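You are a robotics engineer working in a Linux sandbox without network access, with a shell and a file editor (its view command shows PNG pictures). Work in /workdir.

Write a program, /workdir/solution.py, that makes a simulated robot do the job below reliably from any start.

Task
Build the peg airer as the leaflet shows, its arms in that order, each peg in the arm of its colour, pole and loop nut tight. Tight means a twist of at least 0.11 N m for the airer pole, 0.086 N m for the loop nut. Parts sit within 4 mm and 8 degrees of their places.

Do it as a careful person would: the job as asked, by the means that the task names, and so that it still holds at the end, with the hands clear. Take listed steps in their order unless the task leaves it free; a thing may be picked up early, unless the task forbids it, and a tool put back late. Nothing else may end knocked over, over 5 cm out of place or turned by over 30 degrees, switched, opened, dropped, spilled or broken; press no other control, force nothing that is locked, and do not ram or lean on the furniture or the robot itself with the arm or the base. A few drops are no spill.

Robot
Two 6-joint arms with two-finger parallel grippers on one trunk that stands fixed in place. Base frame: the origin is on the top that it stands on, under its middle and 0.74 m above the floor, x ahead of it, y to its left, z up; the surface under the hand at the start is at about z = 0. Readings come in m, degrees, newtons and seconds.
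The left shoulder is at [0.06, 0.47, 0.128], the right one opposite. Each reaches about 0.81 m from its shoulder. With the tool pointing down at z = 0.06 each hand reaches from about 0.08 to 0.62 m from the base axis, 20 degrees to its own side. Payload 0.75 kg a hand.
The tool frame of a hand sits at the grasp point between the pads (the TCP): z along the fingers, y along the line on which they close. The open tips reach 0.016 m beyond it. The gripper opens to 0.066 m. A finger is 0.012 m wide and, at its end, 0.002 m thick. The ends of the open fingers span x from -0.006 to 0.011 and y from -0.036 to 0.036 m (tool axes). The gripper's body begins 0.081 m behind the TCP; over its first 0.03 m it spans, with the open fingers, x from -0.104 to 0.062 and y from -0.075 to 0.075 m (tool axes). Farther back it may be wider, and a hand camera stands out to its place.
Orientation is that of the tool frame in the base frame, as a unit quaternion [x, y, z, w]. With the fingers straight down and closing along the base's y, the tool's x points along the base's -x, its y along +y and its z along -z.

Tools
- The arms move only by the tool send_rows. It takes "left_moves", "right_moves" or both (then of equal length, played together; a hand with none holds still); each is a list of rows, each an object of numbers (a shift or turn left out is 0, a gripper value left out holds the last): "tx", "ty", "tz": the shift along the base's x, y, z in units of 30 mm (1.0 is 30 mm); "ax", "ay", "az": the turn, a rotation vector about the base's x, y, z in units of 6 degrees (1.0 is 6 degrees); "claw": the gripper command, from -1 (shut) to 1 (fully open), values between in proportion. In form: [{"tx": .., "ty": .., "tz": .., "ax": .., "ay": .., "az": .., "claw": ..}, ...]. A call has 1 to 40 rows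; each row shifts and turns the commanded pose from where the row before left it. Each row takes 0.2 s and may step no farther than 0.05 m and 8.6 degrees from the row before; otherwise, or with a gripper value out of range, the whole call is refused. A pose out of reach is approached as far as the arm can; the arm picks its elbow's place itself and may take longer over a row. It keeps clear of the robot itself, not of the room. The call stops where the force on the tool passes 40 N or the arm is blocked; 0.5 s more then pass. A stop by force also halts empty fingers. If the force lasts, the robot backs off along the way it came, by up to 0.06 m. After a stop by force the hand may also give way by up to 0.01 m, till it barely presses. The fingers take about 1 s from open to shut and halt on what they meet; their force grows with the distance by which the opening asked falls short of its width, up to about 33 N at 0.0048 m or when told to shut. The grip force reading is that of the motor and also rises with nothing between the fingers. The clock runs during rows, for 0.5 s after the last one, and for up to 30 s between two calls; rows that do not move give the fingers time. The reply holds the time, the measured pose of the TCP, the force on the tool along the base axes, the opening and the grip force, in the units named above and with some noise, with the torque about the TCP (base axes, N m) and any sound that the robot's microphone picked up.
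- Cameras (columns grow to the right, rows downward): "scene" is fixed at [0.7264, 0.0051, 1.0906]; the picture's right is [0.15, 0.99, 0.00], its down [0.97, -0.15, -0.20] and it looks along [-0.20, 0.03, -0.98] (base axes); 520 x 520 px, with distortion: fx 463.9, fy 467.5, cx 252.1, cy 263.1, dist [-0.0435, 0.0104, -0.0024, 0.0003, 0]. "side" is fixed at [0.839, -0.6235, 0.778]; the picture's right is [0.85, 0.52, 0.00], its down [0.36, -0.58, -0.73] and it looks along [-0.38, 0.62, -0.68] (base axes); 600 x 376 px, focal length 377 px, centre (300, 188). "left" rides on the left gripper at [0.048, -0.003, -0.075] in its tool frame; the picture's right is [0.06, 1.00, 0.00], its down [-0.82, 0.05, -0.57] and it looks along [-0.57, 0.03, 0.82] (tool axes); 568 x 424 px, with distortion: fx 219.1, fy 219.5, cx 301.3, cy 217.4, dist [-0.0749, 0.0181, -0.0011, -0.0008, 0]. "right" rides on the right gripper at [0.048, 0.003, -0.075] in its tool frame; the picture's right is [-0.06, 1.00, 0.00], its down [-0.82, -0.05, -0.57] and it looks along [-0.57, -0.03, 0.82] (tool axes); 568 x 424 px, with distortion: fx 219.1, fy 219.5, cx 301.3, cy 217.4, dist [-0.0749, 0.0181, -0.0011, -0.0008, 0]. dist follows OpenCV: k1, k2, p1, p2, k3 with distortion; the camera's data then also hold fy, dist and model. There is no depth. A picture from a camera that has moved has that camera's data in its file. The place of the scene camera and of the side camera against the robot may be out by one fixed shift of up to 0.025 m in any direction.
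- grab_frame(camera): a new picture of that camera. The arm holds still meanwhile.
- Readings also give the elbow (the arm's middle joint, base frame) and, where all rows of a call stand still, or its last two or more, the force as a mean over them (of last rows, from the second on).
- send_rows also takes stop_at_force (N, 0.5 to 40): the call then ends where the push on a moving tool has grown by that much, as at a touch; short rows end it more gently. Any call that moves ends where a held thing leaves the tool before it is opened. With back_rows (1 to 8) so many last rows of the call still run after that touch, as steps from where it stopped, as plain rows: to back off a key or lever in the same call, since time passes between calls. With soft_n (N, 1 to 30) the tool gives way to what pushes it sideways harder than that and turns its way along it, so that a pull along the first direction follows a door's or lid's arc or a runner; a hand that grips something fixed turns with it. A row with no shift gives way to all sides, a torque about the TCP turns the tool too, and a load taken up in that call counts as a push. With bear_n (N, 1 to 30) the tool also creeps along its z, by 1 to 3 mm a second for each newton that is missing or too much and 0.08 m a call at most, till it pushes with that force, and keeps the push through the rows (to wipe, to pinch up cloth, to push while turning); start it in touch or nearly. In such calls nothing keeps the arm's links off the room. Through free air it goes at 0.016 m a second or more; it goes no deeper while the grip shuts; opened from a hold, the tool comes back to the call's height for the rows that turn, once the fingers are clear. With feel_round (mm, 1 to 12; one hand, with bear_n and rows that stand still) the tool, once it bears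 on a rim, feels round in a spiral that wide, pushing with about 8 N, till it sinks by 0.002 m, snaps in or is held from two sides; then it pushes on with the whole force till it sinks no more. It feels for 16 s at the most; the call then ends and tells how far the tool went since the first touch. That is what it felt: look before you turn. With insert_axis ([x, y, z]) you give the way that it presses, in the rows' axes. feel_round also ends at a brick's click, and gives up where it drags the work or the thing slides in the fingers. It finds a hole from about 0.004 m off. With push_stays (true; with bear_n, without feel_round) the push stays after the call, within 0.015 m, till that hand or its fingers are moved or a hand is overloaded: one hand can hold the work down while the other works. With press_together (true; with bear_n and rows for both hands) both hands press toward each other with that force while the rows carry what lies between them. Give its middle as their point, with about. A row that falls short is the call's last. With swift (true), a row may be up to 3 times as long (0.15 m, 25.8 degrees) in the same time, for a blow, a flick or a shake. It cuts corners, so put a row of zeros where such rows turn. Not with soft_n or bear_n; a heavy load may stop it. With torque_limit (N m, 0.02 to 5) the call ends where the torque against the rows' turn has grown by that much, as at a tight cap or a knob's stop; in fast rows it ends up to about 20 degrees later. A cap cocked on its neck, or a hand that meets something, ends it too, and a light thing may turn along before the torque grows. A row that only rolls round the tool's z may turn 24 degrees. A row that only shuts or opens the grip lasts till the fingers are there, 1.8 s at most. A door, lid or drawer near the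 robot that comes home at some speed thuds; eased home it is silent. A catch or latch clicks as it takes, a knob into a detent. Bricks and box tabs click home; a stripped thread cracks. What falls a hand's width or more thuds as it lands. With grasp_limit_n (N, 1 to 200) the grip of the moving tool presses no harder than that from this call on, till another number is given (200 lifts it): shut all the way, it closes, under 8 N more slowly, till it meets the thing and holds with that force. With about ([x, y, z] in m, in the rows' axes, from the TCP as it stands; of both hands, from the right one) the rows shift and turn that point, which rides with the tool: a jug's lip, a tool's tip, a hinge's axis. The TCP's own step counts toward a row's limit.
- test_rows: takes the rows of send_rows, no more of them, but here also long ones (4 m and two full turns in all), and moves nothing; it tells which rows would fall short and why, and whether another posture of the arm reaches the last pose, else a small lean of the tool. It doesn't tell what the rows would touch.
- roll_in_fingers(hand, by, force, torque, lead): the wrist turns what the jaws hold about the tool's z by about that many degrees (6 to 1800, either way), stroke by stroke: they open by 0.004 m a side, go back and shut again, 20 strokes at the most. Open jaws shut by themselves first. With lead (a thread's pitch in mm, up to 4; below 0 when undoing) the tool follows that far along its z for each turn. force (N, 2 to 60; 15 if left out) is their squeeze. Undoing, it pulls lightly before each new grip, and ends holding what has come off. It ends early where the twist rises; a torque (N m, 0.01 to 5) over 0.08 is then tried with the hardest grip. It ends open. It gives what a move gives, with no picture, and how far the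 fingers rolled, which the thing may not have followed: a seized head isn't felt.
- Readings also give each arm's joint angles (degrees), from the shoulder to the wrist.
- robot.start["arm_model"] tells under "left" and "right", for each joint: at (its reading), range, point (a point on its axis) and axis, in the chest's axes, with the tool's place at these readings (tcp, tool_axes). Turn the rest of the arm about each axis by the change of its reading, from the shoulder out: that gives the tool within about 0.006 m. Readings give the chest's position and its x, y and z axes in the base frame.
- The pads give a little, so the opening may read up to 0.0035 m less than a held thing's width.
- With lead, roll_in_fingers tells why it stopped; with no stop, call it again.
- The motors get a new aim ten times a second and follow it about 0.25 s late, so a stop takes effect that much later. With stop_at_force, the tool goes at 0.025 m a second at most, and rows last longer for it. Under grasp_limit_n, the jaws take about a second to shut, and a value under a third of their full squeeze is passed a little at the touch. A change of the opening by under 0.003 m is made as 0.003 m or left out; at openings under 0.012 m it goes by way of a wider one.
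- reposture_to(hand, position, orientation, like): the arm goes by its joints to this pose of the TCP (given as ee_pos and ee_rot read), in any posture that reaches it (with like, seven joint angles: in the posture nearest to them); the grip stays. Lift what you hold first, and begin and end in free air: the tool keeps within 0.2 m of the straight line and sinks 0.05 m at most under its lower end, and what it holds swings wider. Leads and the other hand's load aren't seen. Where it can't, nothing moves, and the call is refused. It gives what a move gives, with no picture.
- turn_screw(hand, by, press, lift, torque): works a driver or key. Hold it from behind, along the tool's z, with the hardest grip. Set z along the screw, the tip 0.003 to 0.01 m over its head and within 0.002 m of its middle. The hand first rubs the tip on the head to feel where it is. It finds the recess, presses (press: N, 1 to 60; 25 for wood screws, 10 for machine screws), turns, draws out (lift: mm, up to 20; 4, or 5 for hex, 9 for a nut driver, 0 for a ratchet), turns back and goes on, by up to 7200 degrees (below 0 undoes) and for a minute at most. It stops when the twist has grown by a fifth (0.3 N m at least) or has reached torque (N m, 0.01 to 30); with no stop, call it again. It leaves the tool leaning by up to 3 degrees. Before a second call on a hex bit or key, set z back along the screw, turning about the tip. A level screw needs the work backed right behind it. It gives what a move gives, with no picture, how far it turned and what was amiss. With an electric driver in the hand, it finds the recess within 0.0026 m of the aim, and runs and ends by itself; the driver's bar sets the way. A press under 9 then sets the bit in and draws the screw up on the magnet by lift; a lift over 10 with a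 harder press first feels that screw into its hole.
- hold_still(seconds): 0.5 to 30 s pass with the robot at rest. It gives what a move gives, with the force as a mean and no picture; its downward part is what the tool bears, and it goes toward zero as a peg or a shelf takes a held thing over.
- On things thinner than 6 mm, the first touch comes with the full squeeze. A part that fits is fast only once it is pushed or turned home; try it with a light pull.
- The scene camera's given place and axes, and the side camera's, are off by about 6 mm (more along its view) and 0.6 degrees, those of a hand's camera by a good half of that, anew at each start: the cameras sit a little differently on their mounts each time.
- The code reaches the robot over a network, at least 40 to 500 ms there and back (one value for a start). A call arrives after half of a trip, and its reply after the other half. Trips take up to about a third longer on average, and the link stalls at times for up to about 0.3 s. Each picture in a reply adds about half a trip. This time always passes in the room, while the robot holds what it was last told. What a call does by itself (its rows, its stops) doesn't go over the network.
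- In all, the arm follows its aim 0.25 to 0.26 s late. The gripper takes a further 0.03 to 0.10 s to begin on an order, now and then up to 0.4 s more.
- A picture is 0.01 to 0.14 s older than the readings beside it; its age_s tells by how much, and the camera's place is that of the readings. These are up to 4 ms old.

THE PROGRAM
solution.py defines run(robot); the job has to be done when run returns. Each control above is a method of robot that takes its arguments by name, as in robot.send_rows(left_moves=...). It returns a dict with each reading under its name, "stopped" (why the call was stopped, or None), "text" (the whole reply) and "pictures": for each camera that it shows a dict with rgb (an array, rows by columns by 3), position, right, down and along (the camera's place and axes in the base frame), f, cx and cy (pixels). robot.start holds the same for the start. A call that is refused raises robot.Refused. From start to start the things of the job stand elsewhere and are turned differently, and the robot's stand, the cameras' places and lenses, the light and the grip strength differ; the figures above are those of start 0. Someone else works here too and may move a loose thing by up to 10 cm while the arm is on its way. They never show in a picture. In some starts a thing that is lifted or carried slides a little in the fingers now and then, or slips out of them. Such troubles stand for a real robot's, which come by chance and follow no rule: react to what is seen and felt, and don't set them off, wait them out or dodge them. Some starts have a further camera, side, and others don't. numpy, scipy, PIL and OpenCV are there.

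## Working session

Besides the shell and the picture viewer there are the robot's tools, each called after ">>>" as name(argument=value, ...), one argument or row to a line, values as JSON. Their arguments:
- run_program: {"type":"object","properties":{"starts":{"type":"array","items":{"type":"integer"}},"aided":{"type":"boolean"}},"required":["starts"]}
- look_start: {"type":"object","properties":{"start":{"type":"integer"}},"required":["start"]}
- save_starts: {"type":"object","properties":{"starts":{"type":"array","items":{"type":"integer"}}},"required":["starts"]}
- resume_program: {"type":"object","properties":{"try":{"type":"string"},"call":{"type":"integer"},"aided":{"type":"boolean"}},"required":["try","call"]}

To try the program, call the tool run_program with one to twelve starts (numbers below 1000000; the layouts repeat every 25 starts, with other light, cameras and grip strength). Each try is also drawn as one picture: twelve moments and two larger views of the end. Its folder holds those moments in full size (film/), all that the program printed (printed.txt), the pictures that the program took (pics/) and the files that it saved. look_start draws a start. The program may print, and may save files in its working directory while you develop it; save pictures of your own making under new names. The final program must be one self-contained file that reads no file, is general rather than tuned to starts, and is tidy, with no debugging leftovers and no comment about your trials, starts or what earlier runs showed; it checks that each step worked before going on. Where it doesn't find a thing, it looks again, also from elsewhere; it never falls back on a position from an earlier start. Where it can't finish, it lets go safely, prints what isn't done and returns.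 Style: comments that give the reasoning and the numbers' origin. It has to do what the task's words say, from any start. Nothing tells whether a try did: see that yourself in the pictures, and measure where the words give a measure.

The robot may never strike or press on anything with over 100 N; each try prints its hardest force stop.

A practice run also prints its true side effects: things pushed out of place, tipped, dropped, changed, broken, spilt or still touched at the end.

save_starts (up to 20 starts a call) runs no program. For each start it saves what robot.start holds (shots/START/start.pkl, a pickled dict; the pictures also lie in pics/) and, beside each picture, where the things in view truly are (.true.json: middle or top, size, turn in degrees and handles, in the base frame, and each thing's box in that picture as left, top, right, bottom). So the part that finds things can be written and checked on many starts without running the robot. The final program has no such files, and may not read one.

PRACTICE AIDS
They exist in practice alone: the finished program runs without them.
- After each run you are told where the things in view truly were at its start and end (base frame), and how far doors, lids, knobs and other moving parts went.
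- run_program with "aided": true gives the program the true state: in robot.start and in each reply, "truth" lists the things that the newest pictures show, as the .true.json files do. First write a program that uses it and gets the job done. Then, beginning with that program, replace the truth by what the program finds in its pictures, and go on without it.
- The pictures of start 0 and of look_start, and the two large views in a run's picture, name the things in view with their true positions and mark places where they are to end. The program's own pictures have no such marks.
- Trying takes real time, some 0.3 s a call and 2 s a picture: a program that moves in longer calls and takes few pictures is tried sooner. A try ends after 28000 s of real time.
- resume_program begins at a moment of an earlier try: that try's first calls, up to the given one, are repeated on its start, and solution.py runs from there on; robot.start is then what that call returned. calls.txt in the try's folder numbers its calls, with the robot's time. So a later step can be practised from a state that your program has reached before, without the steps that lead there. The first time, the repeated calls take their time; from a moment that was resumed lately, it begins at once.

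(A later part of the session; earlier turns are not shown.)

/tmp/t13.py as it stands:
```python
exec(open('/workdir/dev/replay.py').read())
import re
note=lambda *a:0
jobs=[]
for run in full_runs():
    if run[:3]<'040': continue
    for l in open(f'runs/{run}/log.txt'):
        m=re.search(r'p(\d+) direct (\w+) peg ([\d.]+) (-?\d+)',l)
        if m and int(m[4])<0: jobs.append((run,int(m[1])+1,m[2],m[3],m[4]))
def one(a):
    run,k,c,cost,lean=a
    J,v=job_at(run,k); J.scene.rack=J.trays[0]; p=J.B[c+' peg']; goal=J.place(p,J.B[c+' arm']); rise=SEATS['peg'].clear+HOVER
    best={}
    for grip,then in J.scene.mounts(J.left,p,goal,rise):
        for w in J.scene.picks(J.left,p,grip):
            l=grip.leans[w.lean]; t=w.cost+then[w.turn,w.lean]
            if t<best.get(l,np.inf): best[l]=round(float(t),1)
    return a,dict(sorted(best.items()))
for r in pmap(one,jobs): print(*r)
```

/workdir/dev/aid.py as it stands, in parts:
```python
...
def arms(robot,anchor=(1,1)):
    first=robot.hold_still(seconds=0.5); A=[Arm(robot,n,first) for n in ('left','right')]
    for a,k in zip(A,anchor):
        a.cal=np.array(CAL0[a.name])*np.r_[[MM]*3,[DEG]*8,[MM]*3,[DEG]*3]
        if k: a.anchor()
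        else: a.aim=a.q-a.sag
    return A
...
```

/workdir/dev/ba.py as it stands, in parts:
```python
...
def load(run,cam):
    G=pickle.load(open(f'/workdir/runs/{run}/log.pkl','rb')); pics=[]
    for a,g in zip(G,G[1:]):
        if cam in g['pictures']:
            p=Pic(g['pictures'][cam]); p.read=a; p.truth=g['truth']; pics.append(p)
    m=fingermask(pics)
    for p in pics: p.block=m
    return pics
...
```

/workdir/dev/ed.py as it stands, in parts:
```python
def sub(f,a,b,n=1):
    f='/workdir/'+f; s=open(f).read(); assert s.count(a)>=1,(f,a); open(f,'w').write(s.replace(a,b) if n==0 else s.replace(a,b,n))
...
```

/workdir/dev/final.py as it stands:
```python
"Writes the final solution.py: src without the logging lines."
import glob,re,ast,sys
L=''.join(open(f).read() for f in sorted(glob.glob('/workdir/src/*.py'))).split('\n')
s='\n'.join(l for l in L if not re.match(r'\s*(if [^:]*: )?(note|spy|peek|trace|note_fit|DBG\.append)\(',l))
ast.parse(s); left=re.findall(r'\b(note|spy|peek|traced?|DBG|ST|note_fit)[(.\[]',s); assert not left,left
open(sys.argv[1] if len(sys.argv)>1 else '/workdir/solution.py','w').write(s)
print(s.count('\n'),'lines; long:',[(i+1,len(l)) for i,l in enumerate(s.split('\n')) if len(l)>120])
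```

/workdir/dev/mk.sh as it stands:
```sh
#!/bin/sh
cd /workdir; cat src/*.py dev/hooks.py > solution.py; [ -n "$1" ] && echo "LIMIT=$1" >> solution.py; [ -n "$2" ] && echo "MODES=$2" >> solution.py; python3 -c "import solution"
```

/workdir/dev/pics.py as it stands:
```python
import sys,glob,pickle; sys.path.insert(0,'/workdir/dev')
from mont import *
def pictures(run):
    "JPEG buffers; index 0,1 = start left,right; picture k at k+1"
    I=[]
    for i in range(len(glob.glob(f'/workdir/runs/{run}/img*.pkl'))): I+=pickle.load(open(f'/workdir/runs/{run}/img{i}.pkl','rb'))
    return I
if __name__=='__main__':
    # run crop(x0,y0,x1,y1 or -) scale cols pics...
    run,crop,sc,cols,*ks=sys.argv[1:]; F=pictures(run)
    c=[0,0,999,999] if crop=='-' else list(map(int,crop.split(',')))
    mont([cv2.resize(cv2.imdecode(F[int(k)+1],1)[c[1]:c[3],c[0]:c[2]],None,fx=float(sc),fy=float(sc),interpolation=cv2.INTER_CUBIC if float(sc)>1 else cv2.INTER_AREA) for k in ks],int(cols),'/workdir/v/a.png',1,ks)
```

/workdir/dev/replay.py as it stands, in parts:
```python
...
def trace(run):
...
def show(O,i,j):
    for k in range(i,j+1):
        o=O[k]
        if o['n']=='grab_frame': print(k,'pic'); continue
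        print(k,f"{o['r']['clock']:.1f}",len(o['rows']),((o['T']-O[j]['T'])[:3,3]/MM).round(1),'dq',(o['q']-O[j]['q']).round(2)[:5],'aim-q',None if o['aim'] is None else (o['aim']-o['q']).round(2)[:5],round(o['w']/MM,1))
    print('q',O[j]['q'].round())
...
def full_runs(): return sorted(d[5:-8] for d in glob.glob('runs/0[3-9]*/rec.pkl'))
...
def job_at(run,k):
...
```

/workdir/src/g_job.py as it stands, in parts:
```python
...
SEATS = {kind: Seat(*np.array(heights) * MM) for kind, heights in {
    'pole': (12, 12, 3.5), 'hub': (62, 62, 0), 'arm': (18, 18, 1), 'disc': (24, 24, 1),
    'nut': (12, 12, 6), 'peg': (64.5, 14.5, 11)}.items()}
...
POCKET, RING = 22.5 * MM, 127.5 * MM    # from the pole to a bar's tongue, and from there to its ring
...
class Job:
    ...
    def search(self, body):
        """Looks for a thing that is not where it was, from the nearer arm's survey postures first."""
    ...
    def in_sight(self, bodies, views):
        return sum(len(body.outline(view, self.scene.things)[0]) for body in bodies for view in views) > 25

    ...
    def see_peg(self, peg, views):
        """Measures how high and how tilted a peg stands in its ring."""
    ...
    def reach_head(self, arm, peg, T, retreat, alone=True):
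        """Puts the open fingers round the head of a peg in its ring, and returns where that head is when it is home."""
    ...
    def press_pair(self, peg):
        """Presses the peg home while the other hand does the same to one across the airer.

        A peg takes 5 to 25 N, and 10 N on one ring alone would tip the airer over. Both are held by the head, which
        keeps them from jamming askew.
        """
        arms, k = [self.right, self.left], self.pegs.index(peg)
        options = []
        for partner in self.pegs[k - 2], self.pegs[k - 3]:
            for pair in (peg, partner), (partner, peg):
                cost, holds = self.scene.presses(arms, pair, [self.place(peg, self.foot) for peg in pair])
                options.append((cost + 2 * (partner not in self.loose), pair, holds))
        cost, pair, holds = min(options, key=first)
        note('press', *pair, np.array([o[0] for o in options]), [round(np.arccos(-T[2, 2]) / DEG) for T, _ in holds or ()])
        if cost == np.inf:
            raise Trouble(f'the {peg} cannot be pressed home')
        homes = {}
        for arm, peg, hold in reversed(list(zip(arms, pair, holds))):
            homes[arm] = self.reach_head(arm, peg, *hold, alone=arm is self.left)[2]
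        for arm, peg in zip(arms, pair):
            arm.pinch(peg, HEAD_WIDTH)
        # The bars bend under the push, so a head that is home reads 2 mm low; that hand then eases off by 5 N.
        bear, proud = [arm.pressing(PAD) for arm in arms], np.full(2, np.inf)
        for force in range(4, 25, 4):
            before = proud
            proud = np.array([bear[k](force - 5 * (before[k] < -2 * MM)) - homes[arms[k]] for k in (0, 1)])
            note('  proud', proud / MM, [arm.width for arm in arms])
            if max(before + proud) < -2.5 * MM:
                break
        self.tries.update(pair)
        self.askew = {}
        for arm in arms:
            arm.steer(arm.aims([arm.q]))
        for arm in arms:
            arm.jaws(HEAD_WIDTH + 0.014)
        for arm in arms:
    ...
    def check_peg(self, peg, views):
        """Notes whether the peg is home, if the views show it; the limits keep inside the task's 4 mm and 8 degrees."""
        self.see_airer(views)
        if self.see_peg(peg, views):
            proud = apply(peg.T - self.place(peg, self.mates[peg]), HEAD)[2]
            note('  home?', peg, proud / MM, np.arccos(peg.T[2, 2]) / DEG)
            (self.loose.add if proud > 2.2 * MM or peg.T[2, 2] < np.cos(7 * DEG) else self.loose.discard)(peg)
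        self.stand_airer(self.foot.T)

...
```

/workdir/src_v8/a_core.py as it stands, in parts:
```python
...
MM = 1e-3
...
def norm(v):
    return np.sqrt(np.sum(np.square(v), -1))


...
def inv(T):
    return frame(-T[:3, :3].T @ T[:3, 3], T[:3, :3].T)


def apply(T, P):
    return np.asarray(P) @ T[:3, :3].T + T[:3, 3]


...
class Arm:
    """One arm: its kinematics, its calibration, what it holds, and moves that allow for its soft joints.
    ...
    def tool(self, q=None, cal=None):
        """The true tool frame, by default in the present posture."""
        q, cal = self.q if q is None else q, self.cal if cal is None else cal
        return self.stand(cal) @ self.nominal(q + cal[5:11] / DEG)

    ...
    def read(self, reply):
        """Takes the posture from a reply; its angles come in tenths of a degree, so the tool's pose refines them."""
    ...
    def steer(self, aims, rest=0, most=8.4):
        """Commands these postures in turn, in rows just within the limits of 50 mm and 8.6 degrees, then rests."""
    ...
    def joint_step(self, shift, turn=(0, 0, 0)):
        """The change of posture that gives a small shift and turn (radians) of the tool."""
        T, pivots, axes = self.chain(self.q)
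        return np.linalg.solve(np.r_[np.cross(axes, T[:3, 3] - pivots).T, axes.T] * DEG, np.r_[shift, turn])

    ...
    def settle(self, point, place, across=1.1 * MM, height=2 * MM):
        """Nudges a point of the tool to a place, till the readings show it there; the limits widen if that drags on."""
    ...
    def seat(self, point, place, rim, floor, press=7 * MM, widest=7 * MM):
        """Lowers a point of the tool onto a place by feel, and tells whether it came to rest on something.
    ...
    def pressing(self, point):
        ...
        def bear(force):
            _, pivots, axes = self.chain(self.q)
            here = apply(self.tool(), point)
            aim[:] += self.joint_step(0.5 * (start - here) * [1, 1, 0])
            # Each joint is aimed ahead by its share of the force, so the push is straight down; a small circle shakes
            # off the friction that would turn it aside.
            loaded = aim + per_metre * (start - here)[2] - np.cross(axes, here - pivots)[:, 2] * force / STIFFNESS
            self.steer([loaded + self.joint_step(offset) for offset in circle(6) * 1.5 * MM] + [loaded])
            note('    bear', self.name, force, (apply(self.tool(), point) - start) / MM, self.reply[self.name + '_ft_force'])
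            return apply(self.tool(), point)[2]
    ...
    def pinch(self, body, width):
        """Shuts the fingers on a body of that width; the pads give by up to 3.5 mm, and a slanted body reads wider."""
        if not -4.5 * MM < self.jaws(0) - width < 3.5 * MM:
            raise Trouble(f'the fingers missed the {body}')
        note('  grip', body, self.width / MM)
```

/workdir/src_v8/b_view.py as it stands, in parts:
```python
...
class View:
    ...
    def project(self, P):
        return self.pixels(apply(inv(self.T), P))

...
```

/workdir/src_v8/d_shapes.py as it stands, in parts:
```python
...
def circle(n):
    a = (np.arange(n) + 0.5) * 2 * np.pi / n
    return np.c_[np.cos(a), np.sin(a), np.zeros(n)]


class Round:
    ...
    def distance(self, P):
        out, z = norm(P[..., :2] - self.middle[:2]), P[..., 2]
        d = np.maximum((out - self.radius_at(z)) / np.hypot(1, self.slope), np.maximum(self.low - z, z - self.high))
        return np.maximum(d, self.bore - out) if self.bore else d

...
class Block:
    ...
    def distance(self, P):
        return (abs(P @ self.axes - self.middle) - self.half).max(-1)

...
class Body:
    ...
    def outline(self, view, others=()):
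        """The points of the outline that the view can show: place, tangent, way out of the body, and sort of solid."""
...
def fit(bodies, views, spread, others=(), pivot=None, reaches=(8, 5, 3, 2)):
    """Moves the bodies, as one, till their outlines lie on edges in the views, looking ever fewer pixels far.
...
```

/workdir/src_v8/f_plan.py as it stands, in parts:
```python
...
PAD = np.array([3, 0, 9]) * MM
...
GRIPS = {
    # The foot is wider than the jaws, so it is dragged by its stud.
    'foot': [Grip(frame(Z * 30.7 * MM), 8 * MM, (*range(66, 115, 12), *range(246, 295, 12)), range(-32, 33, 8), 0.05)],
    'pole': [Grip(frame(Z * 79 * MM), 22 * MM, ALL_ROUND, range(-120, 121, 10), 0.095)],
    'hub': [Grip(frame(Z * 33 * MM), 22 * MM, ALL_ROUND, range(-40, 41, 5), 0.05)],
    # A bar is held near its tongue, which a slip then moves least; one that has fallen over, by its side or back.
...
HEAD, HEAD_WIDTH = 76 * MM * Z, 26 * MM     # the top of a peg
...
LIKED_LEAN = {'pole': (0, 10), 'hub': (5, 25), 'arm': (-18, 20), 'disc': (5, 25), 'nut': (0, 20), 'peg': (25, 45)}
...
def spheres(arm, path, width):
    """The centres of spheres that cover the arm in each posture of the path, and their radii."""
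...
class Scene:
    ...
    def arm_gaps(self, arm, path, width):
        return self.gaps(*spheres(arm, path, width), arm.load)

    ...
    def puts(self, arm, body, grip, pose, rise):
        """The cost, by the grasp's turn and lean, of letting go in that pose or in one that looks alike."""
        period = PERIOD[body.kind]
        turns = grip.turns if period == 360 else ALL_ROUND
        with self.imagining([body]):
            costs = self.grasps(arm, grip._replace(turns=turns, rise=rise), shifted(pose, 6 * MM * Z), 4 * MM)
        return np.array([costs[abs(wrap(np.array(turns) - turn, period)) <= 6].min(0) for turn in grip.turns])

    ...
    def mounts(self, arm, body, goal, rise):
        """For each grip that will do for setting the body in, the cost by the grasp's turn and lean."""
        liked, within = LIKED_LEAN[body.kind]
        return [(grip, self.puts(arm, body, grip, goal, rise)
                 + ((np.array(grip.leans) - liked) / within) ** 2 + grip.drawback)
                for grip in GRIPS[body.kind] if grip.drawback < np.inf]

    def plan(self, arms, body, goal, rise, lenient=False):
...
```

```bash
cd /workdir && for r in 043_start303 043_start319 042_start210; do echo == $r; grep -B14 -A3 "STOP" runs/$r/log.txt | cut -c1-170; done; cat > /tmp/t17.py <<'EOF'
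import glob,re,collections,numpy as np
for f in sorted(glob.glob('runs/04[123]_*/log.txt')):
    out=[];mx=0;n=0
    for l in open(f):
        if ' press ' in l:
            if n: out.append((n*4,round(mx)))
            n=0;mx=0
        if ' proud ' in l: n+=1
        m=re.search(r'bear \w+ \d+ \[.*?\] \[(.*?)\]',l)
        if m: mx=max(mx,np.linalg.norm(eval(m[1])))
    if n: out.append((n*4,round(mx)))
    print(f[5:17],out)
EOF
python3 /tmp/t17.py
```

```text
== 043_start303
779 c424 p69 refit yellow arm 0.86  32 [-0.26 0.3 0.4 -0.32 -0.22 0.2 ]
779 c424 p69 refit green arm 0.89  41 [ 0.3 0.7 -1.7 0.5 -1.8 0. ]
779 c424 p69 refit blue arm 0.89  98 [-0.1 0.8 -1.4 1.1 0.1 -0.1]
779 c424 p69 turn hub 79.02 0.96 52
806 c433 p70 votes 4 24.0 23.06
806 c433 p70 refit airer 0.68 [158, 116] 324 [-0.1 0.9 0. 0. 0. 1.5]
806 c433 p70 refit red arm 0.63 [13, 9, 10] 25 [ 0.3 0. -0.4 0.1 1. -0.9]
806 c433 p70 refit green arm 0.82  57 [ 0.3 0.1 -0.8 -1.4 -1. -0.7]
806 c433 p70 refit blue arm 0.7 [50, 39, 35] 95 [-0.29 0.51 0.65 0.34 -0.97 -0.33]
806 c433 p70 mount pink arm
806 c433 p70 direct pink arm 4.23 -26 (0.008, False) 0 False
813 c435 p71 refit pink arm 0.86  99 [-0.06 0.1 0.01 0.01 -0.01 0.07]
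818 c438 p71 settle 1 [ 0.09 -0.19 -0.95]
819 c439 p71 grip pink arm 10.7
822 c441 p71 STOP stopped in row 4 (right hand): the held thing left the tool; the commanded pose is now the measured one 
826 c444 p71 TROUBLE the pink arm left the fingers
826 c444 p71 mount pink arm
826 c444 p71 SEARCH pink arm
--
1520 c849 p119 grip red peg 24.4
1521 c850 p119 grip green peg 24.4
1523 c851 p119 bear right 4 [-0.4 0.4 -1.5] [-2.2, -2.0, 5.8]
1525 c852 p119 bear left 4 [ 0.1 0.3 -1.6] [3.1, -4.2, 8.4]
1525 c852 p119 proud [10.9 3.7] [0.0244, 0.0244]
1528 c853 p119 bear right 8 [ -0.6 0.3 -12. ] [10.4, 12.5, 14.2]
1530 c854 p119 bear left 8 [-0.3 0.3 -1.9] [0.5, -0.5, 11.0]
1530 c854 p119 proud [0.4 3.4] [0.0244, 0.0244]
1532 c855 p119 bear right 12 [ -0.1 0.8 -13.1] [-7.7, -7.1, 13.8]
1534 c856 p119 bear left 12 [-0.6 0.8 -3.7] [-0.4, -0.6, 10.0]
1534 c856 p119 proud [-0.7 1.5] [0.0244, 0.0244]
1536 c857 p119 bear right 16 [ 0.2 0.4 -13.7] [-2.8, -3.5, 18.6]
1539 c858 p119 bear left 16 [-0.8 1. -4.6] [0.1, 0.5, 17.5]
1539 c858 p119 proud [-1.3 0.6] [0.0244, 0.0244]
1541 c859 p119 STOP stopped in row 6 (right hand): the force on the tool passed its limit at 40 N (the readings are from after the stop); the commanded pose is now the me
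1543 c861 p119 TROUBLE the right arm was stopped
1552 c867 p119 press red peg green peg [4.1 4.1 4.1 6.5] [45, 25]
1562 c871 p120 votes 2 38.0 37.04
== 043_start319
666 c393 p63 TROUBLE the green arm did not go in
670 c395 p63 mount green arm
670 c395 p63 TROUBLE the green arm cannot be placed as it is held
699 c397 p64 refit green arm 0.79 [50, 38, 34, 15, 15, 14] 80 [-1.2 -0.2 -0.2 0.1 3.3 -0.1]
704 c402 p64 seat 4 [-974.2, -977.4] [[-0.5, -0.4, -977.3, 0.0]] floor -974.62
710 c406 p64 mount green arm
710 c406 p64 via green arm [ 240. -265.4 1. ] 0.99 13.33 10 0.01 0 False
729 c409 p65 refit green arm 0.84  89 [ 3.8 2.4 0.2 0.1 -0.1 0.1]
729 c409 p65 via green arm [ 240. -265.4 1. ] 0.99 13.33 10 0.01 0 False
744 c411 p66 refit green arm 0.93  178 [-2.8 -1.6 2.4 0. -0.1 -0. ]
744 c411 p66 via green arm [ 240. -265.4 1. ] 0.99 13.24 10 0.01 0 False
758 c413 p67 refit green arm 0.94  178 [-0.09 -0.08 0.21 0. -0.01 -0.01]
764 c417 p67 settle 2 [ 0.3 0.5 -1.2]
765 c418 p67 grip green arm 10.8
769 c420 p67 STOP stopped in row 5 (right hand): the held thing left the tool; the commanded pose is now the measured one 
771 c423 p67 TROUBLE the green arm left the fingers
771 c423 p67 mount green arm
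771 c423 p67 SEARCH green arm
--
1705 c979 p134 proud [ 8. 11.5] [0.0246, 0.0244]
1708 c980 p134 bear right 8 [-0.3 -0.6 -5.4] [-3.4, -7.0, 4.2]
1710 c981 p134 bear left 8 [ 0.8 1. -5.7] [10.2, -6.0, 14.2]
1710 c981 p134 proud [3.8 6.7] [0.0246, 0.0244]
1712 c982 p134 bear right 12 [ -0.3 -0.4 -11.4] [0.6, 1.0, 11.9]
1714 c983 p134 bear left 12 [ 0.9 0.7 -12.1] [-5.3, 3.6, 11.7]
1714 c983 p134 proud [-2.2 0.3] [0.0244, 0.0244]
1716 c984 p134 bear right 11 [ -0.5 1.1 -11.7] [-0.9, -2.2, 13.1]
1718 c985 p134 bear left 16 [ 0.5 0.1 -13.1] [3.0, -2.0, 20.3]
1718 c985 p134 proud [-2.5 -0.7] [0.0244, 0.0244]
1720 c986 p134 bear right 15 [ -0.4 1.1 -11.8] [-1.7, -2.7, 16.8]
1722 c987 p134 bear left 20 [ 0.3 -0.3 -13.9] [5.3, -2.1, 25.6]
1722 c987 p134 proud [-2.6 -1.5] [0.0244, 0.0244]
1724 c988 p134 bear right 19 [ -0.4 1.2 -11.7] [0.5, 0.7, 21.8]
1726 c989 p134 STOP stopped in row 5 (left hand): the force on the tool passed its limit at 40 N (the readings are from after the stop); the commanded pose is now the mea
1728 c991 p134 TROUBLE the left arm was stopped
1737 c997 p134 press red peg green peg [5.8 5.6 5.6 inf] [55, 25]
1750 c1001 p135 votes 2 33.7 33.32
== 042_start210
1364 c825 p117 grip red peg 24.4
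1365 c826 p117 grip green peg 24.4
1367 c827 p117 bear right 4 [ 0.7 1.4 -1.5] [-11.2, -11.8, 0.6]
1369 c828 p117 bear left 4 [-0.54 -0.13 -0.73] [0.6, -2.4, 5.4]
1369 c828 p117 proud [11.1 9.8] [0.0244, 0.0244]
1371 c829 p117 bear right 8 [ 0.6 1.4 -10.5] [3.0, 5.2, 10.4]
1373 c830 p117 bear left 8 [-0.8 -0.1 -1.9] [1.3, -0.8, 9.3]
1373 c830 p117 proud [2.1 8.7] [0.0244, 0.0244]
1375 c831 p117 bear right 12 [ 0.9 1.3 -13.2] [-9.5, -9.3, 9.2]
1378 c832 p117 bear left 12 [-0.9 -0.5 -7.3] [3.5, -5.1, 10.5]
1378 c832 p117 proud [-0.6 3.2] [0.0244, 0.0244]
1380 c833 p117 bear right 16 [ 0.3 0.1 -13.6] [-9.9, -11.0, 13.8]
1382 c834 p117 bear left 16 [ -1.4 -0.3 -11.3] [1.5, -1.3, 13.7]
1382 c834 p117 proud [-1.1 -0.7] [0.0244, 0.0244]
1384 c835 p117 STOP stopped in row 6 (right hand): the force on the tool passed its limit at 40 N (the readings are from after the stop); the commanded pose is now the me
1385 c837 p117 TROUBLE the right arm was stopped
1394 c843 p117 press red peg green peg [3.8 4.3 3.8 8.2] [35, 25]
1404 c847 p118 votes 4 38.92 34.85
041_start129 [(24, 28), (20, 24), (24, 32)]
041_start130 [(20, 22), (16, 18), (20, 24), (12, 15), (16, 21)]
041_start137 [(20, 20), (16, 13), (16, 20)]
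041_start140 [(20, 25), (16, 19), (16, 18)]
041_start141 [(12, 20), (16, 20), (12, 18), (12, 18)]
041_start147 [(20, 22), (16, 19), (8, 12), (12, 17)]
041_start148 [(20, 22), (20, 21), (12, 16)]
041_start156 [(20, 25), (24, 26), (20, 23)]
042_start200 [(20, 22), (16, 19), (20, 26)]
042_start203 []
042_start210 [(16, 20), (20, 22), (24, 36), (16, 19), (12, 13)]
042_start214 [(20, 23), (20, 25), (16, 17), (16, 25)]
042_start217 [(16, 24), (16, 18), (16, 18)]
042_start218 [(24, 38), (24, 25), (24, 27), (24, 26)]
042_start220 [(24, 28), (24, 30), (8, 8)]
042_start224 [(20, 23), (16, 20), (24, 30)]
043_start301 [(20, 23), (16, 20), (20, 26)]
043_start302 [(20, 22), (20, 23), (16, 15)]
043_start303 [(16, 22), (24, 25), (16, 26), (20, 22)]
043_start307 [(20, 25), (24, 26), (24, 26)]
043_start308 [(16, 18), (16, 21)]
043_start309 []
043_start310 [(20, 25), (16, 18), (20, 23)]
043_start311 [(24, 28), (24, 27), (20, 27)]
043_start313 []
043_start319 [(20, 26), (20, 27), (24, 26), (24, 31)]
043_start320 [(20, 21), (20, 21), (16, 19)]
043_start321 [(20, 24), (20, 23), (16, 20)]
```

```bash
cd /workdir && cat > /tmp/t18.py <<'EOF'
exec(open('/workdir/dev/replay.py').read())
import re
rows=[]
for run in full_runs():
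    if run[:3] not in ('042','043'): continue
    f,R=pickle.load(open(f'runs/{run}/rec.pkl','rb'))[:2]; A={n:Arm(None,n,f) for n in ('left','right')}
    for l in open(f'runs/{run}/log.txt'):
        m=re.search(r'c(\d+) p\d+ bear (\w+) (\d+)',l); s=re.search(r'c(\d+) p\d+ STOP.*\((\w+) hand\): the force',l)
        if m or s:
            m=m or s; a=A[m[2]]; r=R[int(m[1])-1][2]; a.read(r); F=np.array(r[a.name+'_ft_force'])
            D=abs(np.array([a.joint_step(o) for o in circle(6)*1.5*MM])).max(0)
            rows.append((D[2],norm(F[:2]),F[2]-(0 if s else int(m[3]))))
            if s: print(run,a.name,a.q.round(),D.round(2),F)
rows=np.array(rows)
for lo,hi in ((0,.3),(.3,.4),(.4,.5),(.5,.6),(.6,.8),(.8,3)):
    k=(rows[:,0]>=lo)&(rows[:,0]<hi)
    if k.any(): print(lo,hi,k.sum(),np.percentile(rows[k,1],[50,90,100]).round(1),np.percentile(rows[k,2],[10,50,90]).round(1))
EOF
python3 /tmp/t18.py
```

```text
042_start210 right [ 48.  44.  40. -13.  63.  21.] [0.15 0.55 1.01 0.1  0.44 0.19] [5.4 9.3 7. ]
043_start303 right [ 49.  41.  51. -18.  46.  28.] [0.16 0.42 0.76 0.16 0.31 0.24] [2.4 3.8 5.7]
043_start319 left [-33.  42.  49. -25.  53.  36.] [0.14 0.46 0.83 0.15 0.34 0.26] [-7.   4.1  0.9]
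0 0.3 102 [ 2.6  6.2 10.5] [-1.5  2.   6. ]
0.3 0.4 73 [ 3.2  6.3 10. ] [-1.6  2.4  6.2]
0.4 0.5 176 [ 3.7  8.3 13.3] [-1.4  2.1  5.6]
0.5 0.6 94 [ 4.4  9.6 16.1] [-2.   1.8  5.5]
0.6 0.8 39 [ 4.5 12.5 17. ] [-3.2  1.9  5.5]
0.8 3 64 [10.2 18.5 26.6] [-3.5  0.6  5.5]
```

```bash
cd /workdir && cat > /tmp/e4.py <<'EOF'
exec(open('/workdir/dev/ed.py').read())
sub(A,"""            # off the friction that would turn it aside.
""","""            # off the friction that would turn it aside. A stretched arm is stiff, so no joint circles by over 0.5 degrees.
""")
sub(A,"""            # Each joint is aimed ahead by its share of the force, so the push is straight down; a small circle shakes
            # off the friction that would turn it aside. A stretched arm is stiff, so no joint circles by over 0.5 degrees.
""","""            # Each joint is aimed ahead by its share of the force, so the push is straight down. A small circle shakes
            # off the friction that would turn it aside; half a degree a joint is all that a stretched arm gives to that.
""")
sub(A,"half a degree a joint is all that a stretched arm gives to that.","it is narrowed where a stretched arm would be too stiff.")
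sub(A,"""            self.steer([loaded + self.joint_step(offset) for offset in circle(6) * 1.5 * MM] + [loaded])
""","""            shakes = [self.joint_step(offset) for offset in circle(6) * 1.5 * MM]
            self.steer([loaded + shake / max(1, max(abs(shake)) / 0.5) for shake in shakes] + [loaded])
""")
sub(G,"""            homes[arm] = self.reach_head(arm, peg, *hold, alone=arm is self.left)[2]
        for arm, peg in zip(arms, pair):
            arm.pinch(peg, HEAD_WIDTH)
""","""            homes[arm] = self.reach_head(arm, peg, *hold, alone=arm is self.left)
        for arm, peg in zip(arms, pair):
            arm.pinch(peg, HEAD_WIDTH)
            _, rim, floor = homes[arm][2] + np.array(SEATS['peg'])
            height = apply(arm.tool(), PAD)[2]
            if height > rim + 2 * MM:
                # A peg that is caught by its clip is first stood up and let down onto its push fit.
                arm.settle(PAD, np.r_[homes[arm][:2], height], height=4 * MM)
                arm.seat(PAD, homes[arm], rim, floor, 4 * MM, 4 * MM)
""")
sub(G,"- homes[arms[k]] for k in (0, 1)])","- homes[arms[k]][2] for k in (0, 1)])")
sub(G,"""        arms, k = [self.right, self.left], self.pegs.index(peg)
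        options = []
""","""        arms, k, hardest = [self.right, self.left], self.pegs.index(peg), 28 if self.tries[peg] else 24
        options = []
""")
sub(G,"for force in range(4, 25, 4):","for force in range(4, hardest + 1, 4):")
sub(G,"""        if self.see_peg(peg, views):
            proud""","""        if self.in_sight([peg], views) and self.see_peg(peg, views):
            proud""")
sub(F,"""        liked, within = LIKED_LEAN[body.kind]
        return [(grip, self.puts(arm, body, grip, goal, rise)
                 + ((np.array(grip.leans) - liked) / within) ** 2 + grip.drawback)
                for grip in GRIPS[body.kind] if grip.drawback < np.inf]
""","""        def poor_view(leans):
            liked, within = LIKED_LEAN[body.kind]
            # At a lean of about -33 degrees the camera looks straight down a peg, whose head then hides the ring.
            return ((leans - liked) / within) ** 2 + 6 * (body.kind == 'peg') * (abs(leans + 33) < 20)

        return [(grip, self.puts(arm, body, grip, goal, rise) + poor_view(np.array(grip.leans)) + grip.drawback)
                for grip in GRIPS[body.kind] if grip.drawback < np.inf]
""")
EOF
python3 /tmp/e4.py; awk '$3 ~ /^p(8[0-9]|9[0-2])$/' runs/043_start320/log.txt | grep -v "settle\|grip white nut" | cut -c1-190
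```

```text
992 c514 p80 refit white nut 0.38 [9, -4, -6, -13, -2, 3] 42 [ 0.14 -0.14 0.01 0. -0.06 -0.02]
992 c514 p80 refit slate disc 0.3  66 [ 1.4 -0.6 0. -0. -0. 0.1]
992 c514 p80 votes 2 41.92 41.0
992 c514 p80 refit airer 0.61 [167, 110] 401 [0.44 0.29 0. 0. 0. 0.34]
1010 c527 p80 seat 6 [-0.1, -2.8, -5.1] [[0.1, -0.7, -5.1, 0.0]] floor -6.0
1011 c529 p81 refit white nut 0.39 [9, 4, -1, -8, 3, -1] 44 [ 0.34 -0.14 -0.25 -0.08 0.1 -0.02]
1011 c529 p81 height [ 0.2 -0.5 7.4] True
1018 c534 p82 votes 2 39.0 38.0
1018 c534 p82 refit airer 0.65 [155, 111] 336 [-0.3 -0.21 0. 0. 0. -0.29]
1018 c534 p82 refit red arm 0.94  88 [-0.5 -0.4 -1.4 0.4 0.9 0.1]
1018 c534 p82 refit yellow arm 0.89  95 [-0.1 -1.7 -1.1 -0.6 -0.1 0.5]
1018 c534 p82 refit blue arm 0.88  37 [ 0.07 -0.58 0.01 -0.16 -0.39 -0.68]
1018 c534 p82 refit pink arm 0.81  26 [ 0.42 -0.08 -0.22 0.19 -0.39 -0.27]
1018 c534 p82 refit white nut 0.78 [33, 5, 13, 19, 9, 8] 53 [ 0.4 -0.4 1.7 0.2 -0.1 -0.2]
1022 c536 p83 votes 2 36.0 35.0
1022 c536 p83 refit airer 0.67 [148, 107] 308 [-0.11 -0.17 0. 0. 0. 0.05]
1022 c536 p83 refit white nut 0.84  52 [1.2 0.1 0.1 0. 0. 0.4]
1034 c542 p83 stroke 23.8 [-1. -0.6 1.8] [0.06, 0.01] 96
1050 c553 p83 stroke 23.5 [-0.21 -0.7 0.41] [0.05, 0.03, 0.04, 0.0] 276.71
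1068 c565 p83 stroke 24.6 [-0.1 0.6 5.1] [0.02, 0.06, 0.06, 0.03] 456.64
1080 c572 p83 stroke 24.0 [-0.08 -0.59 0.55] [0.06, 0.05, 0.03, 0.01] 636.64
1095 c582 p83 stroke 23.3 [ 0.2 -0.4 -1.9] [0.02, 0.05, 0.0, 0.06] 816.64
1108 c590 p83 stroke 24.6 [-0. -0.4 5.3] [0.07, 0.05, 0.03, 0.03] 996.64
1119 c597 p83 stroke 23.5 [ 0.1 -0.6 -1.8] [0.06, 0.0, 0.06, -0.02] 1176.64
1135 c607 p83 stroke 23.5 [ 0.3 -0. -2.3] [0.08, 0.06, 0.06, -0.01] 1356.65
1151 c618 p83 stroke 24.6 [ 0.26 -0.74 0.68] [0.04, -0.02, 0.05, 0.02] 1536.68
1169 c630 p83 stroke 23.5 [ 0.1 0.4 -3.3] [0.02, 0.0, 0.03, -0.03] 1716.69
1182 c638 p83 stroke 24.6 [-0.1 0.3 1.6] [0.04, 0.07, 0.0, 0.02] 1896.69
1201 c651 p83 stroke 23.5 [ 0.1 -0.4 -4.6] [0.06, -0.01, 0.05, 0.04] 2076.6
1221 c667 p83 stroke 24.9 [ 0.2 -0.2 1. ] [0.01, 0.06, 0.08, 0.04, 0.05, 0.1, 0.09, 0.09, 0.09, 0.18, 0.19, 0.28] 2256.6
1236 c677 p83 stroke 24.0 [ 2.2 -0.2 -2.4] [0.24, 0.17, 0.31, 0.43] 2316.6
1242 c682 p84 votes 2 36.0 35.75
1242 c682 p84 refit airer 0.6 [145, 103] 357 [ 1.8 -1. 0. 0. 0. 2.2]
1242 c682 p84 refit red arm 0.89  80 [-0.2 -0. -0.4 0.1 -0.2 -1.7]
1242 c682 p84 refit yellow arm 0.78 [57, 44, 44] 92 [-0.3 0.1 -0.2 0.1 -1.2 -0.2]
1242 c682 p84 refit pink arm 0.8 [56, 47, 41] 89 [-0. 0.4 -0.8 -1.3 -1.1 0.6]
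1242 c682 p84 refit white nut 0.41 [11, 4, 7, 11, 7, -1] 46 [-0.39 0.22 -0.23 -0.07 0.02 -0.02]
1242 c682 p84 mount red peg
1242 c682 p84 direct red peg 6.1 72 (0.008, False) 0 False
1256 c685 p85 refit red peg 0.89  84 [ 1.8 -0.8 -0.1 0.1 3.2 -0. ]
1267 c692 p85 grip red peg 24.4
1281 c697 p86 refit red peg 0.63 [26, 9, 0, -3, 11, 13] 55 [-1.2 -0.2 -0.1 0.2 -0.7 -0.5]
1281 c697 p86 refit red arm 0.0 [-1, -2, -2, -2, -2] 0 [-0. 0. 0. 0. 0. 0.]
1286 c700 p87 refit red peg 0.4 [11, 0, -8, -15, 8, 9] 50 [-1. 0.9 -0.9 -0.5 0.6 1.3]
1286 c700 p87 refit red arm 0.39 [3, -7, -6, 2, 2] 13 [ 0.9 5.9 -2.5 -0. 0. -0. ]
1303 c713 p87 seat 8 [2.1, 1.7, 0.8, -0.8] [[2.2, 0.1, -2.2, 0.0]] floor -3.5
1304 c715 p88 refit red peg 0.25 [-10, -17, -17, -17, -19, -5] 60 [-3.8 0.3 -3.1 -0. 13.8 0.1]
1304 c715 p88 refit red peg 0.39 [-10, 2, -10, -21, -19, -5, -3, -3, -2] 60 [ -3.8 0.2 -2.9 -0.1 -49.5 0.1]
1304 c715 p88 TROUBLE the red peg has swung in the fingers
1310 c717 p88 mount red peg
1310 c717 p88 TROUBLE the red peg cannot be placed as it is held
1322 c719 p89 refit red peg 0.5 [24, 8, -14, -16, 16, 0] 75 [-0.8 0.6 -0.1 -0.8 -2.6 0.2]
1331 c726 p89 seat 6 [-929.6, -932.2, -937.7] [[-0.4, 0.6, -940.6, 0.0]] floor -930.24
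1337 c730 p89 mount red peg
1337 c730 p89 direct red peg 4.01 48 (0.008, False) 0 False
1346 c733 p90 refit red peg 0.0  61 [ 0. 0. -0. 0. 0. 0.]
1346 c733 p90 SEARCH red peg
```

```bash
cd /workdir && cat > /tmp/t19.py <<'EOF'
exec(open('/workdir/dev/replay.py').read())
note=lambda *a:0
note_fit=lambda *a:0
run=sys.argv[1]; I=[]
for k in map(int,sys.argv[2:]):
    J,v=job_at(run,k); im=v.rgb[:,:,::-1].copy(); a=v.arm
    if a.load: a.load.T=a.tool()@a.held
    for b in J.built+([a.load] if a.load else []):
        for p in v.project(b.outline(v,J.scene.things)[0]): cv2.circle(im,tuple(np.round(p*16).astype(int).tolist()),20,(0,0,0) if b is not a.load else (0,255,0),-1,cv2.LINE_AA,4)
    cv2.putText(im,str(k),(5,20),0,.7,(0,0,255),2); I.append(im)
while len(I)%2: I.append(0*I[0])
cv2.imwrite('v/a.png',np.vstack([np.hstack(I[i:i+2]) for i in range(0,len(I),2)]))
EOF
cp /tmp/t19.py dev/over.py; python3 dev/over.py 043_start320 84 86 87 88; awk '$3 ~ /^p(9[3-9]|10[0-3])$/' runs/043_start320/log.txt | grep  "airer\|votes\|red arm" | cut -c1-190
```

```text
1403 c752 p96 refit red arm 0.65 [0, -8, -6, 3, 5] 13 [1.6 9.5 1.9 0.1 0. 5.6]
1408 c755 p97 refit red arm 0.63 [-2, -15, -13, 10, 15] 49 [ 0.2 10.7 2.7 0.1 0.2 7. ]
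1419 c764 p98 refit red arm 0.6 [19, -9, 6, 15, -3] 43 [ 0.3 0.82 -0.51 -0.01 0.06 0.66]
1427 c769 p99 votes 10 2.0 1.0
1427 c769 p99 refit airer 0.68 [-2, 16] 21 [-0.1 -7.7 0. 0. 0. 9.9]
```

View /workdir/v/a.png

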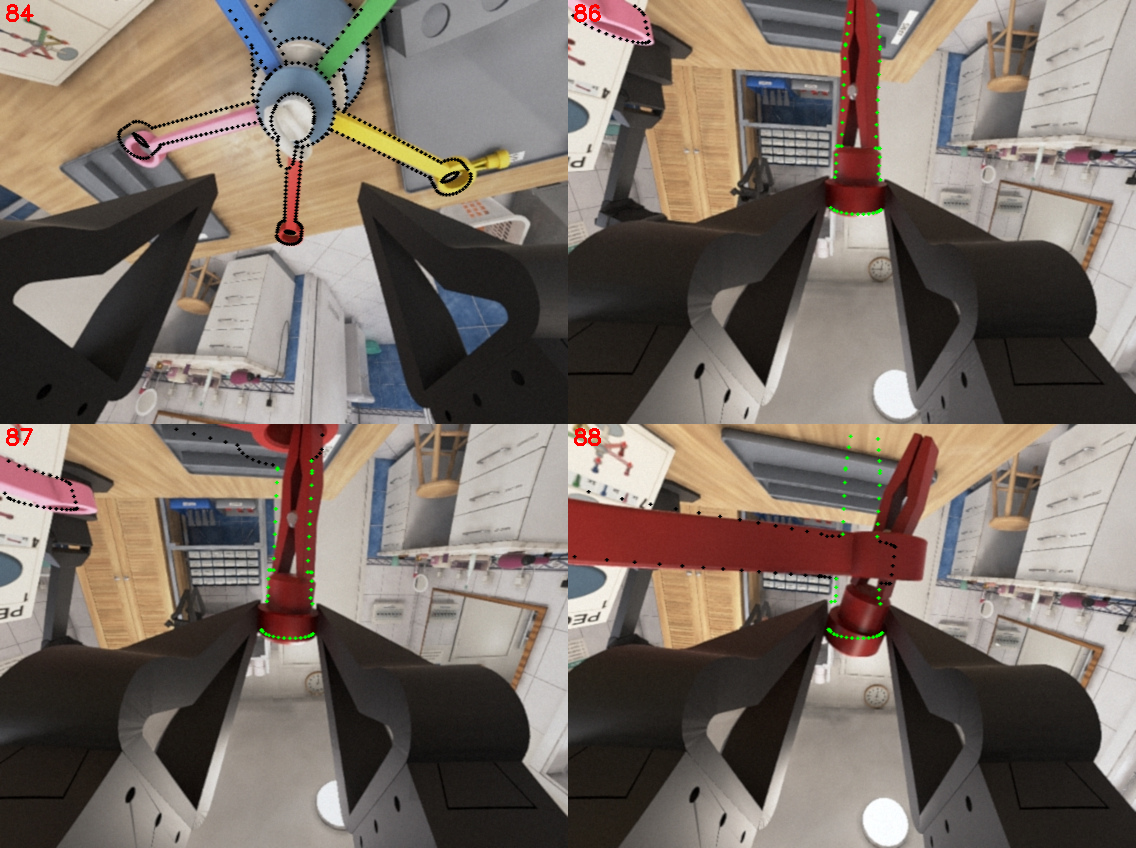

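```bash
cd /workdir && cat > /tmp/t20.py <<'EOF'
exec(open('/workdir/dev/replay.py').read())
note=lambda *a:0
run=sys.argv[1]
for k in map(int,sys.argv[2:]):
    J,v=job_at(run,k); a=v.arm
    g=J.scene.arm_gaps(a,[a.q],a.width)[0]; names=['table']+[str(t) for t in J.scene.things if t is not a.load]
    print(k,a.q.round(),{n:round(x/MM,1) for n,x in zip(names,g) if x<.039})
    P,r=spheres(a,[a.q],a.width)
    for t in J.built:
        d=t.distance(P[0])-r
        if d.min()<.02: print('   ',t,d.argmin(),(apply(inv(a.tool()),P[0][d.argmin()])/MM).round(),(apply(inv(t.T),P[0][d.argmin()])/MM).round())
    if a.load:
        T=a.tool()@a.held; b=J.mates[a.load]; print('   tip rel ring',((apply(inv(b.T),T[:3,3])-[RING,0,.032])/MM).round(1))
O=trace(run); 
if len(sys.argv)>2: show(O,696,714)
EOF
python3 /tmp/t20.py 043_start320 86 87 88
```

```text
86 [-31.  42.  50. -68.  56.  72.] {}
   tip rel ring [ 1.8 -0.6 14.1]
87 [-31.  41.  58. -76.  52.  85.] {'yellow arm': np.float64(29.0), 'white nut': np.float64(36.3), 'slate disc': np.float64(34.1)}
   tip rel ring [ 7.4 -1.1 -8.5]
88 [-30.  45.  58. -76.  55.  83.] {'red arm': np.float64(8.7), 'yellow arm': np.float64(14.3), 'white hub': np.float64(23.0), 'slate disc': np.float64(30.3)}
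    red arm 1 [ 8. 15. 16.] [145.   4.  41.]
    yellow arm 222 [ 30. -75. -78.] [ 38. -25.  51.]
   tip rel ring [ -1.3  -1.4 -53.7]
696 1280.8 1 [-2.8 -7.1 71.2] dq [-1.14 -3.53 -7.53  7.91  0.86] aim-q [-0.32 -0.97  0.38 -0.26 -0.77] 24.4
697 pic
698 1283.4 3 [-3.1 -6.2 60. ] dq [-1.14 -3.57 -5.61  7.32  0.15] aim-q [-0.4  -4.21  1.85 -0.37 -1.18] 24.4
699 1285.5 6 [-3.3 -6.4 47.3] dq [-1.16 -4.33  0.17  0.2  -2.92] aim-q [-0.4   0.42  2.61  1.58 -0.65] 24.9
700 pic
701 1288.9 6 [-6.3 -0.2  8.1] dq [-0.45 -2.2   2.62 -0.59 -1.1 ] aim-q [-0.28  0.36  1.39  0.93 -0.35] 26.0
702 1290.1 2 [-5.4  0.   7. ] dq [-0.35 -1.87  2.21 -0.49 -0.83] aim-q [-0.25  0.61  0.72  1.19 -0.38] 26.0
703 1291.4 2 [-3.8 -1.   6. ] dq [-0.35 -1.29  1.31 -0.2  -0.69] aim-q [-0.17  0.55  0.68  1.21 -0.34] 26.0
704 1292.6 2 [-3.2 -1.4  5.4] dq [-0.33 -0.97  0.77  0.09 -0.45] aim-q [-0.1   0.44  0.82  1.06 -0.45] 26.0
705 1293.9 2 [-3.1 -1.   5.2] dq [-0.28 -0.94  0.69  0.22 -0.33] aim-q [-0.06  0.52  0.7   0.99 -0.46] 26.0
706 1295.0 1 [-2.3 -0.9  4.5] dq [-0.24 -0.77  0.51  0.22 -0.32] aim-q [-0.05  0.67  0.69  1.05 -0.41] 26.0
707 1296.0 1 [-1.9 -0.8  4.2] dq [-0.2  -0.69  0.49  0.09 -0.31] aim-q [-0.07  0.83  0.67  1.2  -0.4 ] 26.0
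708 1297.1 1 [-1.9 -0.8  4.1] dq [-0.2  -0.68  0.51  0.   -0.3 ] aim-q [-0.07  1.02  0.66  1.28 -0.4 ] 26.0
709 1298.1 1 [-1.7 -0.6  3.8] dq [-0.18 -0.64  0.49  0.01 -0.31] aim-q [-0.08  1.19  0.7   1.27 -0.38] 26.0
710 1299.4 2 [-1.3 -0.2  3.2] dq [-0.11 -0.59  0.59 -0.21 -0.32] aim-q [-0.04  0.84  1.17  1.32 -0.35] 26.0
711 1300.7 2 [-1.1 -0.1  2.6] dq [-0.11 -0.59  0.69 -0.3  -0.41] aim-q [-0.34  0.94  0.86  1.45 -0.51] 26.0
712 1302.0 2 [-0.  -0.6  1.6] dq [-0.1  -0.21  0.16 -0.12 -0.34] aim-q [-0.2   1.18  0.25  1.64 -0.31] 26.0
713 1303.2 1 [ 0.3 -0.4  0.1] dq [ 0.    0.1  -0.02 -0.4  -0.03] aim-q [-0.35  0.37  1.75  1.5  -0.81] 26.0
714 1304.2 1 [0. 0. 0.] dq [0. 0. 0. 0. 0.] aim-q [-0.35 -0.16  1.72  1.11 -0.84] 26.0
q [-30.  45.  58. -76.  55.  83.]
```

```bash
cd /workdir && sed -i 's/int(m\[4\])<0/int(m[4])>60/' /tmp/t13.py && python3 /tmp/t13.py; cat > /tmp/t21.py <<'EOF'
import glob,re,collections
by=collections.defaultdict(list)
for f in sorted(glob.glob('runs/04[0-9]_*/log.txt')):
    cur=None
    for l in open(f):
        m=re.search(r'direct (\w+) peg ([\d.]+) (-?\d+)',l)
        if m: cur=[m[1],int(m[3]),[]]
        m=cur and re.search(r'refit '+cur[0]+r' arm ([\d.]+) (\[.*?\])? +(\d+) \[(.*?)\]',l)
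        if m: x=[float(v) for v in m[4].split()]; cur[2].append((int(m[3]),round(x[0]),round(x[1])))
        if cur and ' seat ' in l: by[cur[1]].append(cur[2]); cur=None
for k in sorted(by):
    if k>=48: print(k,len(by[k]),[(c[0][0],c[1][1:]) for c in by[k] if len(c)>1])
EOF
python3 /tmp/t21.py
```

```text
('040_start161', 106, 'red', '7.51', '72') {72: 7.5}
('041_start148', 129, 'pink', '7.4', '64') {-48: 18.1, 64: 7.4}
('042_start210', 111, 'pink', '8.83', '64') {-48: 19.4, 56: 10.0, 64: 8.8}
('042_start220', 85, 'red', '6.13', '72') {72: 6.1}
('042_start220', 90, 'yellow', '7.8', '72') {-88: 12.6, -80: 11.6, -72: 10.3, -64: 9.3, -56: 10.0, -48: 19.3, 72: 7.8, 80: 7.8, 88: 8.5}
('043_start310', 102, 'pink', '8.62', '64') {-48: 21.2, 56: 10.0, 64: 8.6}
('043_start320', 85, 'red', '6.1', '72') {72: 6.1}
('043_start320', 100, 'yellow', '7.34', '72') {-88: 12.2, -80: 11.2, -72: 10.0, -64: 9.0, -56: 9.7, -48: 18.0, 64: 10.1, 72: 7.3, 80: 7.5, 88: 8.2}
48 55 [(41, (0, 0)), (41, (-1, 1)), (57, (2, -2)), (11, (-1, 0)), (33, (0, 0)), (61, (1, -1)), (13, (1, -2)), (23, (0, 0)), (21, (1, 0)), (42, (1, 0)), (15, (0, 1)), (26, (0, 3)), (43, (0, 0)), (46, (0, 0)), (32, (-1, 0)), (56, (1, -4)), (45, (0, -1)), (31, (0, 0)), (33, (0, 1)), (27, (0, 1)), (34, (1, 0)), (59, (0, 2)), (43, (1, 2)), (12, (1, 1)), (21, (0, -1)), (43, (0, 0)), (77, (0, 0)), (39, (0, 0)), (69, (0, -1)), (39, (1, 0)), (12, (0, 2)), (47, (2, 0)), (37, (0, 1)), (41, (0, 0)), (29, (1, -1)), (18, (0, 1)), (12, (-1, 1)), (21, (0, 1)), (28, (1, 0)), (30, (-1, 1)), (37, (1, 0)), (42, (-1, 0)), (15, (1, 1)), (20, (-1, 0)), (41, (0, 2)), (43, (0, 0)), (14, (0, 1)), (57, (1, -3)), (40, (0, 1)), (42, (1, 1)), (40, (0, 1)), (43, (2, 0)), (43, (0, 0)), (23, (0, 1)), (13, (0, 1))]
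56 2 [(22, (1, 0)), (13, (0, 11))]
64 3 [(9, (-1, 1)), (13, (0, 1)), (0, (2, 4))]
72 5 [(0, (0, -3)), (0, (1, -1)), (24, (0, -1)), (0, (1, 6)), (18, (0, -2))]
```

```bash
cd /workdir && python3 dev/final.py /tmp/final.py && (timeout 500 python3 dev/dry.py 108 120 | tail -8 | cut -c1-250); sh dev/mk.sh 3200
```

```text
2229 lines; long: []
The white pole is screwed down with 0.30 N m.
The white nut is screwed down with 0.30 N m.
The white pole is screwed down with 0.30 N m.
The white nut is screwed down with 0.30 N m.
108 t30 OK via 0 ['press blue peg red peg [4.58 4.47 4.54  inf] [35, 45]', 'press pink peg yellow peg [ inf 2.99  inf 5.64] [25, 25]', 'press pink peg green peg [ inf 6.53  inf 4.98] [25, 25]']
120 t46 OK via 1 ['press red peg green peg [3.77 4.17 3.71  inf] [45, 25]', 'press pink peg yellow peg [ inf 2.99  inf 3.25] [25, 25]', 'press blue peg yellow peg [5.25  inf 6.16 5.75] [35, 25]']
```

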